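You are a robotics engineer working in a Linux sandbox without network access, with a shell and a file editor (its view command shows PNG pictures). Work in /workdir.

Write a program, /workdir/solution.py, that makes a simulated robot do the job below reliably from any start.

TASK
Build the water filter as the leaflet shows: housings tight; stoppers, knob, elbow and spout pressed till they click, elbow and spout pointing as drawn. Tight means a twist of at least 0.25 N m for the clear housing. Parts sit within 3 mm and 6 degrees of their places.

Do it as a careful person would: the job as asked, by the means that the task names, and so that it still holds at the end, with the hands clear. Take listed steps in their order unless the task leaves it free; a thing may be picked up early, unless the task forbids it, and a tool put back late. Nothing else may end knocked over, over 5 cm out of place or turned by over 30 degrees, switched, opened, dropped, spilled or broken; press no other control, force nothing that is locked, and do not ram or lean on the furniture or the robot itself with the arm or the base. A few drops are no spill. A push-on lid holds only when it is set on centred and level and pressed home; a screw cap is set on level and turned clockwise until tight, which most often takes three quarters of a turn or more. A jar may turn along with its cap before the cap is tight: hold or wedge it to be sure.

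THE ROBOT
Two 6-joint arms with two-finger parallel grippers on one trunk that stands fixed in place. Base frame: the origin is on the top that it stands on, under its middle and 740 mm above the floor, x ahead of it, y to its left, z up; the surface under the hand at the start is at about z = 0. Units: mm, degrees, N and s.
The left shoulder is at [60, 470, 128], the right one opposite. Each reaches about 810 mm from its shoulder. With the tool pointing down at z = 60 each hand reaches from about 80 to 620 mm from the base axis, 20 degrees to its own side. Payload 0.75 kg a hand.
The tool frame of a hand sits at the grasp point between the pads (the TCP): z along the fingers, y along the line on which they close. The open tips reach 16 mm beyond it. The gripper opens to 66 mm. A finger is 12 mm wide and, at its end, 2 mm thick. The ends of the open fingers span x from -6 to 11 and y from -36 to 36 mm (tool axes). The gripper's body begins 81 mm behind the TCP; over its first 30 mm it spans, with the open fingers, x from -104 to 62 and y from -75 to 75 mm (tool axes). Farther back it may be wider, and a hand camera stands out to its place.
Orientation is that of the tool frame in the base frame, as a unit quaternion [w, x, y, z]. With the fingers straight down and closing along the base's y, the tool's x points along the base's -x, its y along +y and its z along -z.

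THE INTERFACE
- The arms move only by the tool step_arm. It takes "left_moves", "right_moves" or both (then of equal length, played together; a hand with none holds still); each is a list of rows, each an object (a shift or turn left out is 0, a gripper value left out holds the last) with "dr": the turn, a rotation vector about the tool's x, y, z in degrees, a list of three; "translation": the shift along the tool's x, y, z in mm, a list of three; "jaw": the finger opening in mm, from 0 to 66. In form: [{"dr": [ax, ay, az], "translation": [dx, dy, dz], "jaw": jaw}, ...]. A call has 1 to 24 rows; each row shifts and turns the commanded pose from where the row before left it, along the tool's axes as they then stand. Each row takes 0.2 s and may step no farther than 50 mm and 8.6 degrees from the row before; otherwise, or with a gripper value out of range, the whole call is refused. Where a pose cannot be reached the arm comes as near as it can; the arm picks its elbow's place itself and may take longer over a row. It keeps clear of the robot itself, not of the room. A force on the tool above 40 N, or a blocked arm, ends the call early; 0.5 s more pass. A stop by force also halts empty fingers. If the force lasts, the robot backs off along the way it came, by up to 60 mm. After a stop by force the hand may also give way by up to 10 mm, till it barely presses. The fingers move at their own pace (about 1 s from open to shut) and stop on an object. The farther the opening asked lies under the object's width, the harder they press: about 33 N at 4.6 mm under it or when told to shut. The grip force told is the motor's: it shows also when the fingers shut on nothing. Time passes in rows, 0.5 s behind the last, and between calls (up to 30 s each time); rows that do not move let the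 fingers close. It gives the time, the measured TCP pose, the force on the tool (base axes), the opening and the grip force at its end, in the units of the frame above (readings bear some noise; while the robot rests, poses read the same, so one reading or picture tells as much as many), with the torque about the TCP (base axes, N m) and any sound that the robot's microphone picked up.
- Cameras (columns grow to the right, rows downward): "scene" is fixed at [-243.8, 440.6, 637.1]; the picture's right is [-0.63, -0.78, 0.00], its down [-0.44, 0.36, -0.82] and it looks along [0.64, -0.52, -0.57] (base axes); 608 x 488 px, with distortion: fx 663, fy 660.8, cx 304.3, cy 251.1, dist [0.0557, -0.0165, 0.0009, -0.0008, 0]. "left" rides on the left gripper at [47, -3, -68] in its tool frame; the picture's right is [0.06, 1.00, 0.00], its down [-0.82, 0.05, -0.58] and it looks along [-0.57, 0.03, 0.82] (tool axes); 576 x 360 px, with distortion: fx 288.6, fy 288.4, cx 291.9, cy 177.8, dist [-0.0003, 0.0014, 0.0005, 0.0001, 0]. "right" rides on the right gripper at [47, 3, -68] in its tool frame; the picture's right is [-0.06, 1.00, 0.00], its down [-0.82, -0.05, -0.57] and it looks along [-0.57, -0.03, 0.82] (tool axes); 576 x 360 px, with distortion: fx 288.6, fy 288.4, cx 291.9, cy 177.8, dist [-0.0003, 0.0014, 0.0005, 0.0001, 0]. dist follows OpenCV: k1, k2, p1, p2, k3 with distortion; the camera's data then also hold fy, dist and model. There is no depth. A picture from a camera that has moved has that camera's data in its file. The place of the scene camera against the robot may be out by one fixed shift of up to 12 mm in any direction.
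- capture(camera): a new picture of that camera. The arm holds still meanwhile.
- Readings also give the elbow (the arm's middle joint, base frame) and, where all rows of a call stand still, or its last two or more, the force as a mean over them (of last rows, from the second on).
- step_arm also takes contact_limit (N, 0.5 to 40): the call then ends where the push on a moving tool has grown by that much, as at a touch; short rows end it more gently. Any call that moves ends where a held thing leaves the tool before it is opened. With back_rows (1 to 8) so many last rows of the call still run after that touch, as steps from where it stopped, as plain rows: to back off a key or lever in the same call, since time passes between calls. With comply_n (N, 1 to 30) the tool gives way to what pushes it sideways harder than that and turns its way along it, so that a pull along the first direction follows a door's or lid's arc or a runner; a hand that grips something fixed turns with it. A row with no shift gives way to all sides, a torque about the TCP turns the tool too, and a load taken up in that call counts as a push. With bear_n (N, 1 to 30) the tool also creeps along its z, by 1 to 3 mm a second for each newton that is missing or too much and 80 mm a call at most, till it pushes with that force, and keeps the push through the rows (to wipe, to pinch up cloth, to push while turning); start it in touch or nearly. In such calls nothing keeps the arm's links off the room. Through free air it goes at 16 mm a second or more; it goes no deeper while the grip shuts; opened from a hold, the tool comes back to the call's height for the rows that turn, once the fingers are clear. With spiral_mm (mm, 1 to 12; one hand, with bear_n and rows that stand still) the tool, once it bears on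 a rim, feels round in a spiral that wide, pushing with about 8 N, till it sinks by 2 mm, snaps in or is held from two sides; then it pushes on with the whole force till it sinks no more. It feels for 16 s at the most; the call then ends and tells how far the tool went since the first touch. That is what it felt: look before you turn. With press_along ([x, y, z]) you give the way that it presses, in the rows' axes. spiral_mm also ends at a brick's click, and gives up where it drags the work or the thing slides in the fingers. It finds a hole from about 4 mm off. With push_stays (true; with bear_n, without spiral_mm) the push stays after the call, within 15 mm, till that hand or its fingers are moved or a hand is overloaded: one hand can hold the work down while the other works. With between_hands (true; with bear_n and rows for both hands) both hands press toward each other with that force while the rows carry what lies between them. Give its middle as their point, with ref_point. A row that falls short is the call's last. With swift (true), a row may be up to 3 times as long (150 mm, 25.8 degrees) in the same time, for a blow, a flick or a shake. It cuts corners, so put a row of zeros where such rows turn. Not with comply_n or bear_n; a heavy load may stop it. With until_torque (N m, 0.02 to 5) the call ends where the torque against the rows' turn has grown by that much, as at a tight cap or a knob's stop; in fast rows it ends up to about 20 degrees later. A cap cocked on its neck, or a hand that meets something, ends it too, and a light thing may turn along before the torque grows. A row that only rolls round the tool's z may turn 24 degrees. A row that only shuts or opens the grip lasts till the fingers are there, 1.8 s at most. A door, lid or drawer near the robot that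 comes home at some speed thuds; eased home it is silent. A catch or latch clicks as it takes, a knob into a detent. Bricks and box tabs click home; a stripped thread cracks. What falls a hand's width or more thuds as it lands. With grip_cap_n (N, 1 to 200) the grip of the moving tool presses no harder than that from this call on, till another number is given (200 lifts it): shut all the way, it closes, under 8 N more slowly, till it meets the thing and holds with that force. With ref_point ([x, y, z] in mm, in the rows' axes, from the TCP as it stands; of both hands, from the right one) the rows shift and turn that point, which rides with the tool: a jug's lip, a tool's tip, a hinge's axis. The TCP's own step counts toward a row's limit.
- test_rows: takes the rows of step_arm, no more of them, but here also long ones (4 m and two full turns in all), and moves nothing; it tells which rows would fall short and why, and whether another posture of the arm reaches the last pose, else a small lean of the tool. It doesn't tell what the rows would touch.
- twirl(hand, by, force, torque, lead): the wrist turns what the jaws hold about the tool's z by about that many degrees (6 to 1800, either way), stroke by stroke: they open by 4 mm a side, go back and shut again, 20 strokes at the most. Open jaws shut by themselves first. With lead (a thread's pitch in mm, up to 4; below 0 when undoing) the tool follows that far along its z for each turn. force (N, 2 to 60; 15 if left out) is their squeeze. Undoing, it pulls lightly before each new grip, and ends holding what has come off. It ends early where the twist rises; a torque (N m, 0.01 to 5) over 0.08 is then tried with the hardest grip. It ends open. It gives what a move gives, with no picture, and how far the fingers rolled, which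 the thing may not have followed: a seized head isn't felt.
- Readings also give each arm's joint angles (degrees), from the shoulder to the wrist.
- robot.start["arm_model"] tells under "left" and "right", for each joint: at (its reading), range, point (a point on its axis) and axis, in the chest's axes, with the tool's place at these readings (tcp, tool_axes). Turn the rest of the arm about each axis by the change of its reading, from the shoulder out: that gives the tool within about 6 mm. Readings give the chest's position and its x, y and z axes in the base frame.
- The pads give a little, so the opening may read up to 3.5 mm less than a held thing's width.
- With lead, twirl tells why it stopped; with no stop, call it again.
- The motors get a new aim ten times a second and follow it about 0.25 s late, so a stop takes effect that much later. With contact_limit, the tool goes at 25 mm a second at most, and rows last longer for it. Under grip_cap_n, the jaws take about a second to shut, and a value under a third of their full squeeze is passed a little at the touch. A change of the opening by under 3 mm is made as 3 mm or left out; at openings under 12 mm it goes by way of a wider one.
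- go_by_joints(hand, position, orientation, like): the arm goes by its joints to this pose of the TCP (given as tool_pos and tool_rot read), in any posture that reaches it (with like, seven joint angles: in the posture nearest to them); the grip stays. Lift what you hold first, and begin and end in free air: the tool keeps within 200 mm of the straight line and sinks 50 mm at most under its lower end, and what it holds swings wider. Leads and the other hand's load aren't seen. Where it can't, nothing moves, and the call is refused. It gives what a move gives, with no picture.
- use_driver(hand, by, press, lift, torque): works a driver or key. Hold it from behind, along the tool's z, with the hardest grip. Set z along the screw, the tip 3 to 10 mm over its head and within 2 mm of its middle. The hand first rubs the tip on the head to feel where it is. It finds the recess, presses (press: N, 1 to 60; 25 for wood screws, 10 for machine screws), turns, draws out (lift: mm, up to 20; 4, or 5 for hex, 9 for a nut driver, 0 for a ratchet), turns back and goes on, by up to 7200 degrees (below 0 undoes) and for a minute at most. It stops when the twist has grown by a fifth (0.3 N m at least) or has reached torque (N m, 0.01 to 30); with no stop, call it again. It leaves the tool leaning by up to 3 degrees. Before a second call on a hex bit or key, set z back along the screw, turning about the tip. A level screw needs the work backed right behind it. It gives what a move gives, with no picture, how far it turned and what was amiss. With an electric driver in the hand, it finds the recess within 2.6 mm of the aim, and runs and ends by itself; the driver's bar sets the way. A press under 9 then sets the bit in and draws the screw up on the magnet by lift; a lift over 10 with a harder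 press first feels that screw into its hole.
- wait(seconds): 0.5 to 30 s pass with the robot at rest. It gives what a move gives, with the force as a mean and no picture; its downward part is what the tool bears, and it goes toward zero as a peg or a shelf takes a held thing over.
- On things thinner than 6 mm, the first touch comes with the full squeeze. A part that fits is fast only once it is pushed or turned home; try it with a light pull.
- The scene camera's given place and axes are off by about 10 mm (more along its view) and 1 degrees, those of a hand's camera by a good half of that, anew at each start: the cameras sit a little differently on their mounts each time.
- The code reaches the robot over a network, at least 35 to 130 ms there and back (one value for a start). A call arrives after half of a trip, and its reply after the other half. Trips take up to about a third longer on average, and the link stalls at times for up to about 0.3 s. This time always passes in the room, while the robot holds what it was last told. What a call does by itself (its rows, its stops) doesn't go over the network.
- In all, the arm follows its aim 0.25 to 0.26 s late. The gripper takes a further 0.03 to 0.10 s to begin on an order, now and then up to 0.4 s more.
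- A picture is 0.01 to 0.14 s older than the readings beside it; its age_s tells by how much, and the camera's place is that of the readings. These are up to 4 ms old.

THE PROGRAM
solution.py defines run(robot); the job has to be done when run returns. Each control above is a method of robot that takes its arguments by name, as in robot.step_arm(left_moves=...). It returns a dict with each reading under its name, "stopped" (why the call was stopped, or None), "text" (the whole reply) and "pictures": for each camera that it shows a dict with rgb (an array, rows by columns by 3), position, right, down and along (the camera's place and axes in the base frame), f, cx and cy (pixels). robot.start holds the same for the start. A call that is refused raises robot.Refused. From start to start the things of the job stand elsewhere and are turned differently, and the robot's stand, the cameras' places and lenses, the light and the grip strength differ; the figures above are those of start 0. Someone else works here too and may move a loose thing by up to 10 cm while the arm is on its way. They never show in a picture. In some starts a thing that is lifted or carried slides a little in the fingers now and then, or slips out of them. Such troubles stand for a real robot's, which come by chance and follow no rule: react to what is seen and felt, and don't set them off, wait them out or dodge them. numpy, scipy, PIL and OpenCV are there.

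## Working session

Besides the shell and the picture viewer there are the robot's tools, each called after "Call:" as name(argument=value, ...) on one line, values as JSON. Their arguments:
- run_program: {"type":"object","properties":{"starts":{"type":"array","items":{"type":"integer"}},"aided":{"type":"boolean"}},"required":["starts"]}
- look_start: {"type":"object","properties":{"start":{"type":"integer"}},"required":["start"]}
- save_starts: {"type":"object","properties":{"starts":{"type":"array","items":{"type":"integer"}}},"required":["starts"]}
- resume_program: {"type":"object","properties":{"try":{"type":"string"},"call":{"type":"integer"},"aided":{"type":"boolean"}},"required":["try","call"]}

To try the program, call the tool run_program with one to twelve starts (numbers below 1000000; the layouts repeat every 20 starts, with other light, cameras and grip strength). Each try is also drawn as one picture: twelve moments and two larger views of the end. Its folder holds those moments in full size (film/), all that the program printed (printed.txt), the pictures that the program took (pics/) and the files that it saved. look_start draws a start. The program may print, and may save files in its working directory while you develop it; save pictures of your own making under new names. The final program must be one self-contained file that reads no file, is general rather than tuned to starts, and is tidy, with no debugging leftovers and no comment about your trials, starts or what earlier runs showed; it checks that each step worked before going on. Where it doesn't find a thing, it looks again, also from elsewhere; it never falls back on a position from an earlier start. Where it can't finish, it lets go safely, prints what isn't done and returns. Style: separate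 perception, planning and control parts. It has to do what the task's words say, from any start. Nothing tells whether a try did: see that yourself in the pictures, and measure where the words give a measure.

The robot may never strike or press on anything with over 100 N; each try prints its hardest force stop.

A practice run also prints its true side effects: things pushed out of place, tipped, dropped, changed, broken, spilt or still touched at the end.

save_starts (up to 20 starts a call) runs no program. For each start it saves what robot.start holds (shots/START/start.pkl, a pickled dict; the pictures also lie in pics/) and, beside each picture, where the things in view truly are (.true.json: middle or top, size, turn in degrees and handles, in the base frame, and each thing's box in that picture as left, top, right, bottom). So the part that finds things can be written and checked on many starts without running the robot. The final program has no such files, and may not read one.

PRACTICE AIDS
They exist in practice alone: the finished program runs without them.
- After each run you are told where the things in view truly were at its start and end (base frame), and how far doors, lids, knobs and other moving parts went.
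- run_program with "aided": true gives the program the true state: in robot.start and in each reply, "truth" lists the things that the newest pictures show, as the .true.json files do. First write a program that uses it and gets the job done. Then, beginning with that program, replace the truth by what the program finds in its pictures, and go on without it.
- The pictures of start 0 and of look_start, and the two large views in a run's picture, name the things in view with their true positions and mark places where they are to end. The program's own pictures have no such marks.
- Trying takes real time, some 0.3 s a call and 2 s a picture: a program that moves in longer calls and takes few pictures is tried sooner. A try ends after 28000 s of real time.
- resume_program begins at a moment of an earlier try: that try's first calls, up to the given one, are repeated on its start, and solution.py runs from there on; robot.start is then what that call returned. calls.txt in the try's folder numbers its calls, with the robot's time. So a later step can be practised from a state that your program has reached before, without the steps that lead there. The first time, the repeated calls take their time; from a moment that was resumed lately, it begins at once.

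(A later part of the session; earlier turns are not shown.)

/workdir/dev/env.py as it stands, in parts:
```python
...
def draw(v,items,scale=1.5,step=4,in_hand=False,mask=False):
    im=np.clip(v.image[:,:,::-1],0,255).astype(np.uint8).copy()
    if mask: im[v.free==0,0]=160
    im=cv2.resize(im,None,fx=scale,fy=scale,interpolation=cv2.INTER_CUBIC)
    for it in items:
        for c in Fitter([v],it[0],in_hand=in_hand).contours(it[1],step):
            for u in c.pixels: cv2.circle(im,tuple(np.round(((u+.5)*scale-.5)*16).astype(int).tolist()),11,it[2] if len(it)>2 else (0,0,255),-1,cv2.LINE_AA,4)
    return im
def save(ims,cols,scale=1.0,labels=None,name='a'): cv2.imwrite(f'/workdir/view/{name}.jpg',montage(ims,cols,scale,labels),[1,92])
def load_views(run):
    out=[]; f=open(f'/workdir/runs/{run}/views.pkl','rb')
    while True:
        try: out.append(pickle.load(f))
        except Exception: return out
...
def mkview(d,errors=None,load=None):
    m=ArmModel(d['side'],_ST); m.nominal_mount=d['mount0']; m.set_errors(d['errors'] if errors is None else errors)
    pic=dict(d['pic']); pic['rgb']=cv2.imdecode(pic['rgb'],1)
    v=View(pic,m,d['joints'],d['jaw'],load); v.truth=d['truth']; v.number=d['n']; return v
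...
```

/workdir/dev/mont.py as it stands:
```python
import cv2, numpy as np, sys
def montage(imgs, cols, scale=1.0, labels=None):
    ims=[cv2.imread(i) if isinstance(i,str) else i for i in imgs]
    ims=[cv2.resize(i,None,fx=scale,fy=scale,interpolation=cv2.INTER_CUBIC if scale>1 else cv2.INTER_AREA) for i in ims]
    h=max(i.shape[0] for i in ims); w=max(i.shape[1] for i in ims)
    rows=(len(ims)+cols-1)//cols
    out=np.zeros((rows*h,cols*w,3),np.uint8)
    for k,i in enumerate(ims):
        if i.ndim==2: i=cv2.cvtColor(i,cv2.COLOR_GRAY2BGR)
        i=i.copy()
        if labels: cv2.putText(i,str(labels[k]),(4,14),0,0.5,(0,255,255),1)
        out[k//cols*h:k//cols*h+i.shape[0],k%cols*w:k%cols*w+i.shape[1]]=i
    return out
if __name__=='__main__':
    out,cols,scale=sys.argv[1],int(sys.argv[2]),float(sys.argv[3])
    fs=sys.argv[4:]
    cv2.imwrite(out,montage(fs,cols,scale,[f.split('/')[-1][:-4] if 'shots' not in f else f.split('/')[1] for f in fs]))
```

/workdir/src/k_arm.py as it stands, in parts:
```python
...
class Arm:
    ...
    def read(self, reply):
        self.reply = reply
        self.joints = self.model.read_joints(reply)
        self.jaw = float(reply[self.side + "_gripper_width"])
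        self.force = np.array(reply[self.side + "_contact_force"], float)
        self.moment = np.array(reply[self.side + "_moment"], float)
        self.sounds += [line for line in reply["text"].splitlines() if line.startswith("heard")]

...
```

Call:
run_program(starts=[100,102,103,105,109,110,117,118], aided=true)

```text
start 100: the program ran to its end; ended at 97 s after 48 calls; force stops 0; side effects: none; picture: runs/026_start100/film.png
truly, at the start (base frame, mm): filter base middle [365.0, -134.0, 33.0], turned 110.0 degrees; seal ring middle [316.0, 274.0, 14.0], turned -90.0 degrees; sediment cartridge middle [493.0, 106.0, 49.0], turned -90.0 degrees; seal ring middle [316.0, 190.0, 14.0], turned -90.0 degrees; carbon cartridge middle [493.0, 274.0, 49.0], turned -90.0 degrees; seal ring middle [316.0, 106.0, 14.0], turned -90.0 degrees; ceramic cartridge middle [493.0, 190.0, 49.0], turned -90.0 degrees; drip catcher middle [354.0, -493.0, 14.0], turned -111.0 degrees; green stopper middle [413.0, 274.0, 13.0], turned -90.0 degrees; clear housing middle [496.0, -366.0, 72.0], turned -90.0 degrees; green stopper middle [379.0, 174.0, 13.0], turned -43.0 degrees; clear housing middle [496.0, -450.0, 72.0], turned -90.0 degrees; green stopper middle [402.0, 233.0, 13.0], turned 163.0 degrees; clear housing middle [496.0, -534.0, 72.0], turned -90.0 degrees; inlet elbow middle [383.0, -362.0, 12.0], turned 178.0 degrees; valve knob middle [313.0, -375.0, 13.0], turned -90.0 degrees
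truly, at the end (base frame, mm): filter base middle [365.0, -134.0, 33.0], turned 110.0 degrees; seal ring middle [316.0, 274.0, 14.0], turned -90.0 degrees; sediment cartridge middle [493.0, 106.0, 49.0], turned -90.0 degrees; seal ring middle [316.0, 190.0, 14.0], turned -90.0 degrees; carbon cartridge middle [493.0, 274.0, 49.0], turned -90.0 degrees; seal ring middle [316.0, 106.0, 14.0], turned -90.0 degrees; ceramic cartridge middle [493.0, 190.0, 49.0], turned -90.0 degrees; drip catcher middle [354.0, -493.0, 14.0], turned -111.0 degrees; green stopper middle [413.0, 274.0, 13.0], turned -90.0 degrees; clear housing middle [496.0, -366.0, 72.0], turned -90.0 degrees; green stopper middle [379.0, 174.0, 13.0], turned -43.0 degrees; clear housing middle [496.0, -450.0, 72.0], turned -90.0 degrees; green stopper middle [402.0, 233.0, 13.0], turned 163.0 degrees; clear housing middle [496.0, -534.0, 72.0], turned -90.0 degrees; inlet elbow middle [383.0, -362.0, 12.0], turned 178.0 degrees; valve knob middle [313.0, -375.0, 13.0], turned -90.0 degrees

start 102: the program ran to its end; ended at 97 s after 48 calls; force stops 0; side effects: none; picture: runs/026_start102/film.png
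truly, at the start (base frame, mm): filter base middle [378.0, -106.0, 33.0], turned 3.0 degrees; seal ring middle [303.0, 331.0, 14.0], turned -87.0 degrees; sediment cartridge middle [488.0, 172.0, 49.0], turned -87.0 degrees; seal ring middle [307.0, 247.0, 14.0], turned -87.0 degrees; carbon cartridge middle [480.0, 340.0, 49.0], turned -87.0 degrees; seal ring middle [311.0, 163.0, 14.0], turned -87.0 degrees; ceramic cartridge middle [484.0, 256.0, 49.0], turned -87.0 degrees; drip catcher middle [309.0, -410.0, 14.0], turned -17.0 degrees; green stopper middle [400.0, 336.0, 13.0], turned -87.0 degrees; clear housing middle [496.0, -316.0, 72.0], turned -90.0 degrees; green stopper middle [320.0, 98.0, 12.0], turned -175.0 degrees; clear housing middle [496.0, -400.0, 72.0], turned -90.0 degrees; green stopper middle [428.0, 227.0, 13.0], turned -122.0 degrees; clear housing middle [496.0, -484.0, 72.0], turned -90.0 degrees; inlet elbow middle [423.0, -283.0, 14.0], turned -17.0 degrees; valve knob middle [313.0, -325.0, 13.0], turned -90.0 degrees
truly, at the end (base frame, mm): filter base middle [378.0, -106.0, 33.0], turned 3.0 degrees; seal ring middle [303.0, 331.0, 14.0], turned -87.0 degrees; sediment cartridge middle [488.0, 172.0, 49.0], turned -87.0 degrees; seal ring middle [307.0, 247.0, 14.0], turned -87.0 degrees; carbon cartridge middle [480.0, 340.0, 49.0], turned -87.0 degrees; seal ring middle [311.0, 163.0, 14.0], turned -87.0 degrees; ceramic cartridge middle [484.0, 256.0, 49.0], turned -87.0 degrees; drip catcher middle [309.0, -410.0, 14.0], turned -17.0 degrees; green stopper middle [400.0, 336.0, 13.0], turned -87.0 degrees; clear housing middle [496.0, -316.0, 72.0], turned -90.0 degrees; green stopper middle [320.0, 98.0, 12.0],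 turned -175.0 degrees; clear housing middle [496.0, -400.0, 72.0], turned -90.0 degrees; green stopper middle [428.0, 227.0, 13.0], turned -122.0 degrees; clear housing middle [496.0, -484.0, 72.0], turned -90.0 degrees; inlet elbow middle [423.0, -283.0, 14.0], turned -17.0 degrees; valve knob middle [313.0, -325.0, 13.0], turned -90.0 degrees

start 103: the program ran to its end; ended at 95 s after 48 calls; force stops 0; side effects: none; picture: runs/026_start103/film.png
truly, at the start (base frame, mm): filter base middle [353.0, -4.0, 33.0], turned 169.0 degrees; seal ring middle [309.0, 391.0, 14.0], turned -90.0 degrees; sediment cartridge middle [485.0, 222.0, 49.0], turned -90.0 degrees; seal ring middle [309.0, 307.0, 14.0], turned -90.0 degrees; carbon cartridge middle [486.0, 390.0, 49.0], turned -90.0 degrees; seal ring middle [308.0, 223.0, 14.0], turned -90.0 degrees; ceramic cartridge middle [486.0, 306.0, 49.0], turned -90.0 degrees; drip catcher middle [323.0, -356.0, 14.0], turned 152.0 degrees; green stopper middle [406.0, 390.0, 13.0], turned -90.0 degrees; clear housing middle [493.0, -261.0, 72.0], turned -90.0 degrees; green stopper middle [415.0, 151.0, 9.0], turned -179.0 degrees; clear housing middle [494.0, -345.0, 72.0], turned -90.0 degrees; green stopper middle [384.0, 335.0, 13.0], turned 139.0 degrees; clear housing middle [494.0, -429.0, 72.0], turned -90.0 degrees; inlet elbow middle [415.0, -293.0, 12.0], turned -52.0 degrees; valve knob middle [352.0, -278.0, 13.0], turned 77.0 degrees
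truly, at the end (base frame, mm): filter base middle [353.0, -4.0, 33.0], turned 169.0 degrees; seal ring middle [309.0, 391.0, 14.0], turned -90.0 degrees; sediment cartridge middle [485.0, 222.0, 49.0], turned -90.0 degrees; seal ring middle [309.0, 307.0, 14.0], turned -90.0 degrees; carbon cartridge middle [486.0, 390.0, 49.0], turned -90.0 degrees; seal ring middle [308.0, 223.0, 14.0], turned -90.0 degrees; ceramic cartridge middle [486.0, 306.0, 49.0], turned -90.0 degrees; drip catcher middle [323.0, -356.0, 14.0], turned 152.0 degrees; green stopper middle [406.0, 390.0, 13.0], turned -90.0 degrees; clear housing middle [493.0, -261.0, 72.0], turned -90.0 degrees; green stopper middle [415.0, 151.0, 9.0], turned -179.0 degrees; clear housing middle [494.0, -345.0, 72.0], turned -90.0 degrees; green stopper middle [384.0, 335.0, 13.0], turned 139.0 degrees; clear housing middle [494.0, -429.0, 72.0], turned -90.0 degrees; inlet elbow middle [415.0, -293.0, 12.0], turned -52.0 degrees; valve knob middle [352.0, -278.0, 13.0], turned 77.0 degrees

start 105: the program ran to its end; ended at 98 s after 48 calls; force stops 0; side effects: none; picture: runs/026_start105/film.png
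truly, at the start (base frame, mm): filter base middle [309.0, -67.0, 33.0], turned 5.0 degrees; seal ring middle [316.0, 324.0, 14.0], turned -90.0 degrees; sediment cartridge middle [493.0, 156.0, 49.0], turned -90.0 degrees; seal ring middle [316.0, 240.0, 14.0], turned -90.0 degrees; carbon cartridge middle [493.0, 324.0, 49.0], turned -90.0 degrees; seal ring middle [316.0, 156.0, 14.0], turned -90.0 degrees; ceramic cartridge middle [493.0, 240.0, 49.0], turned -90.0 degrees; drip catcher middle [313.0, -455.0, 14.0], turned 139.0 degrees; green stopper middle [413.0, 324.0, 13.0], turned -90.0 degrees; clear housing middle [496.0, -316.0, 72.0], turned -90.0 degrees; green stopper middle [393.0, 91.0, 12.0], turned 176.0 degrees; clear housing middle [496.0, -400.0, 72.0], turned -90.0 degrees; green stopper middle [390.0, 198.0, 13.0], turned 164.0 degrees; clear housing middle [496.0, -484.0, 72.0], turned -90.0 degrees; inlet elbow middle [393.0, -322.0, 24.0], turned -90.0 degrees; valve knob middle [347.0, -333.0, 13.0], turned 7.0 degrees
truly, at the end (base frame, mm): filter base middle [309.0, -67.0, 33.0], turned 5.0 degrees; seal ring middle [316.0, 324.0, 14.0], turned -90.0 degrees; sediment cartridge middle [493.0, 156.0, 49.0], turned -90.0 degrees; seal ring middle [316.0, 240.0, 14.0], turned -90.0 degrees; carbon cartridge middle [493.0, 324.0, 49.0], turned -90.0 degrees; seal ring middle [316.0, 156.0, 14.0], turned -90.0 degrees; ceramic cartridge middle [493.0, 240.0, 49.0], turned -90.0 degrees; drip catcher middle [313.0, -455.0, 14.0], turned 139.0 degrees; green stopper middle [413.0, 324.0, 13.0], turned -90.0 degrees; clear housing middle [496.0, -316.0, 72.0], turned -90.0 degrees; green stopper middle [393.0, 91.0, 12.0], turned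 176.0 degrees; clear housing middle [496.0, -400.0, 72.0], turned -90.0 degrees; green stopper middle [390.0, 198.0, 13.0], turned 164.0 degrees; clear housing middle [496.0, -484.0, 72.0], turned -90.0 degrees; inlet elbow middle [393.0, -322.0, 24.0], turned -90.0 degrees; valve knob middle [347.0, -333.0, 13.0], turned 7.0 degrees

start 109: the program ran to its end; ended at 100 s after 48 calls; force stops 0; side effects: none; picture: runs/026_start109/film.png
truly, at the start (base frame, mm): filter base middle [326.0, -167.0, 33.0], turned -157.0 degrees; seal ring middle [316.0, 274.0, 14.0], turned -90.0 degrees; sediment cartridge middle [493.0, 106.0, 49.0], turned -90.0 degrees; seal ring middle [316.0, 190.0, 14.0], turned -90.0 degrees; carbon cartridge middle [493.0, 274.0, 49.0], turned -90.0 degrees; seal ring middle [316.0, 106.0, 14.0], turned -90.0 degrees; ceramic cartridge middle [493.0, 190.0, 49.0], turned -90.0 degrees; drip catcher middle [306.0, -509.0, 14.0], turned -130.0 degrees; green stopper middle [413.0, 274.0, 13.0], turned -90.0 degrees; clear housing middle [483.0, -360.0, 72.0], turned -88.0 degrees; green stopper middle [388.0, 72.0, 13.0], turned 80.0 degrees; clear housing middle [485.0, -444.0, 72.0], turned -88.0 degrees; green stopper middle [353.0, 42.0, 9.0], turned -103.0 degrees; clear housing middle [488.0, -528.0, 72.0], turned -88.0 degrees; inlet elbow middle [317.0, -423.0, 12.0], turned 150.0 degrees; valve knob middle [412.0, -365.0, 13.0], turned -83.0 degrees
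truly, at the end (base frame, mm): filter base middle [326.0, -167.0, 33.0], turned -157.0 degrees; seal ring middle [316.0, 274.0, 14.0], turned -90.0 degrees; sediment cartridge middle [493.0, 106.0, 49.0], turned -90.0 degrees; seal ring middle [316.0, 190.0, 14.0], turned -90.0 degrees; carbon cartridge middle [493.0, 274.0, 49.0], turned -90.0 degrees; seal ring middle [316.0, 106.0, 14.0], turned -90.0 degrees; ceramic cartridge middle [493.0, 190.0, 49.0], turned -90.0 degrees; drip catcher middle [306.0, -509.0, 14.0], turned -130.0 degrees; green stopper middle [413.0, 274.0, 13.0], turned -90.0 degrees; clear housing middle [483.0, -360.0, 72.0], turned -88.0 degrees; green stopper middle [388.0, 72.0, 13.0], turned 80.0 degrees; clear housing middle [485.0, -444.0, 72.0], turned -88.0 degrees; green stopper middle [353.0, 42.0, 9.0], turned -103.0 degrees; clear housing middle [488.0, -528.0, 72.0], turned -88.0 degrees; inlet elbow middle [317.0, -423.0, 12.0], turned 150.0 degrees; valve knob middle [412.0, -365.0, 13.0], turned -83.0 degrees

start 110: the program ran to its end; ended at 95 s after 48 calls; force stops 0; side effects: none; picture: runs/026_start110/film.png
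truly, at the start (base frame, mm): filter base middle [345.0, -45.0, 33.0], turned 150.0 degrees; seal ring middle [301.0, 395.0, 14.0], turned -88.0 degrees; sediment cartridge middle [484.0, 233.0, 49.0], turned -88.0 degrees; seal ring middle [304.0, 311.0, 14.0], turned -88.0 degrees; carbon cartridge middle [478.0, 401.0, 49.0], turned -88.0 degrees; seal ring middle [307.0, 228.0, 14.0], turned -88.0 degrees; ceramic cartridge middle [481.0, 317.0, 49.0], turned -88.0 degrees; drip catcher middle [329.0, -247.0, 14.0], turned -2.0 degrees; green stopper middle [398.0, 399.0, 13.0], turned -88.0 degrees; clear housing middle [496.0, -266.0, 72.0], turned -90.0 degrees; green stopper middle [373.0, 269.0, 13.0], turned 8.0 degrees; clear housing middle [496.0, -350.0, 72.0], turned -90.0 degrees; green stopper middle [416.0, 266.0, 13.0], turned -22.0 degrees; clear housing middle [496.0, -434.0, 72.0], turned -90.0 degrees; inlet elbow middle [434.0, -281.0, 12.0], turned 6.0 degrees; valve knob middle [368.0, -386.0, 13.0], turned 167.0 degrees
truly, at the end (base frame, mm): filter base middle [345.0, -45.0, 33.0], turned 150.0 degrees; seal ring middle [301.0, 395.0, 14.0], turned -88.0 degrees; sediment cartridge middle [484.0, 233.0, 49.0], turned -88.0 degrees; seal ring middle [304.0, 311.0, 14.0], turned -88.0 degrees; carbon cartridge middle [478.0, 401.0, 49.0], turned -88.0 degrees; seal ring middle [307.0, 228.0, 14.0], turned -88.0 degrees; ceramic cartridge middle [481.0, 317.0, 49.0], turned -88.0 degrees; drip catcher middle [329.0, -247.0, 14.0], turned -2.0 degrees; green stopper middle [398.0, 399.0, 13.0], turned -88.0 degrees; clear housing middle [496.0, -266.0, 72.0], turned -90.0 degrees; green stopper middle [373.0, 269.0, 13.0], turned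 8.0 degrees; clear housing middle [496.0, -350.0, 72.0], turned -90.0 degrees; green stopper middle [416.0, 266.0, 13.0], turned -22.0 degrees; clear housing middle [496.0, -434.0, 72.0], turned -90.0 degrees; inlet elbow middle [434.0, -281.0, 12.0], turned 6.0 degrees; valve knob middle [368.0, -386.0, 13.0], turned 167.0 degrees

start 117: the program ran to its end; ended at 95 s after 48 calls; force stops 0; side effects: none; picture: runs/026_start117/film.png
truly, at the start (base frame, mm): filter base middle [272.0, -12.0, 33.0], turned 0.0 degrees; seal ring middle [262.0, 371.0, 14.0], turned -92.0 degrees; sediment cartridge middle [433.0, 196.0, 49.0], turned -92.0 degrees; seal ring middle [259.0, 287.0, 14.0], turned -92.0 degrees; carbon cartridge middle [439.0, 364.0, 49.0], turned -92.0 degrees; seal ring middle [256.0, 203.0, 14.0], turned -92.0 degrees; ceramic cartridge middle [436.0, 280.0, 49.0], turned -92.0 degrees; drip catcher middle [292.0, -350.0, 14.0], turned 111.0 degrees; green stopper middle [359.0, 367.0, 13.0], turned -92.0 degrees; clear housing middle [446.0, -266.0, 72.0], turned -90.0 degrees; green stopper middle [383.0, 221.0, 13.0], turned -90.0 degrees; clear housing middle [446.0, -350.0, 72.0], turned -90.0 degrees; green stopper middle [326.0, 219.0, 13.0], turned -72.0 degrees; clear housing middle [446.0, -434.0, 72.0], turned -90.0 degrees; inlet elbow middle [386.0, -246.0, 12.0], turned -120.0 degrees; spout middle [360.0, -394.0, 80.0], turned -90.0 degrees
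truly, at the end (base frame, mm): filter base middle [272.0, -12.0, 33.0], turned 0.0 degrees; seal ring middle [262.0, 371.0, 14.0], turned -92.0 degrees; sediment cartridge middle [433.0, 196.0, 49.0], turned -92.0 degrees; seal ring middle [259.0, 287.0, 14.0], turned -92.0 degrees; carbon cartridge middle [439.0, 364.0, 49.0], turned -92.0 degrees; seal ring middle [256.0, 203.0, 14.0], turned -92.0 degrees; ceramic cartridge middle [436.0, 280.0, 49.0], turned -92.0 degrees; drip catcher middle [292.0, -350.0, 14.0], turned 111.0 degrees; green stopper middle [359.0, 367.0, 13.0], turned -92.0 degrees; clear housing middle [446.0, -266.0, 72.0], turned -90.0 degrees; green stopper middle [383.0, 221.0, 13.0], turned -90.0 degrees; clear housing middle [446.0, -350.0, 72.0], turned -90.0 degrees; green stopper middle [326.0, 219.0, 13.0], turned -72.0 degrees; clear housing middle [446.0, -434.0, 72.0], turned -90.0 degrees; inlet elbow middle [386.0, -246.0, 12.0], turned -120.0 degrees; valve knob middle [264.0, -239.0, 13.0], turned 42.0 degrees

start 118: the program ran to its end; ended at 98 s after 48 calls; force stops 0; side effects: none; picture: runs/026_start118/film.png
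truly, at the start (base frame, mm): filter base middle [368.0, -138.0, 33.0], turned -78.0 degrees; seal ring middle [254.0, 310.0, 14.0], turned -89.0 degrees; sediment cartridge middle [433.0, 145.0, 49.0], turned -89.0 degrees; seal ring middle [255.0, 226.0, 14.0], turned -89.0 degrees; carbon cartridge middle [431.0, 313.0, 49.0], turned -89.0 degrees; seal ring middle [256.0, 142.0, 14.0], turned -89.0 degrees; ceramic cartridge middle [432.0, 229.0, 49.0], turned -89.0 degrees; drip catcher middle [263.0, -490.0, 14.0], turned -90.0 degrees; green stopper middle [351.0, 312.0, 13.0], turned -89.0 degrees; clear housing middle [446.0, -366.0, 72.0], turned -90.0 degrees; green stopper middle [376.0, 217.0, 13.0], turned -94.0 degrees; clear housing middle [446.0, -450.0, 72.0], turned -90.0 degrees; green stopper middle [342.0, 83.0, 9.0], turned 79.0 degrees; clear housing middle [446.0, -534.0, 72.0], turned -90.0 degrees; inlet elbow middle [315.0, -507.0, 12.0], turned -64.0 degrees; valve knob middle [296.0, -379.0, 13.0], turned -81.0 degrees
truly, at the end (base frame, mm): filter base middle [368.0, -138.0, 33.0], turned -78.0 degrees; seal ring middle [254.0, 310.0, 14.0], turned -89.0 degrees; sediment cartridge middle [433.0, 145.0, 49.0], turned -89.0 degrees; seal ring middle [255.0, 226.0, 14.0], turned -89.0 degrees; carbon cartridge middle [431.0, 313.0, 49.0], turned -89.0 degrees; seal ring middle [256.0, 142.0, 14.0], turned -89.0 degrees; ceramic cartridge middle [432.0, 229.0, 49.0], turned -89.0 degrees; drip catcher middle [263.0, -490.0, 14.0], turned -90.0 degrees; green stopper middle [351.0, 312.0, 13.0], turned -89.0 degrees; clear housing middle [446.0, -366.0, 72.0], turned -90.0 degrees; green stopper middle [376.0, 217.0, 13.0],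 turned -94.0 degrees; clear housing middle [446.0, -450.0, 72.0], turned -90.0 degrees; green stopper middle [342.0, 83.0, 9.0], turned 79.0 degrees; clear housing middle [446.0, -534.0, 72.0], turned -90.0 degrees; inlet elbow middle [315.0, -507.0, 12.0], turned -64.0 degrees; valve knob middle [296.0, -379.0, 13.0], turned -81.0 degrees
```

```bash
cd /workdir && python3 - <<'E'
exec(open('/workdir/dev/env.py').read())
ims=[]
for s in (100,102,103,109,117,118):
    D=load_views(f'026_start{s}'); ims+=[draw(mkview(D[n]),[],1) for n in (0,7,18)]
save(ims,3,.75)
E
```

```text
(no output)
```

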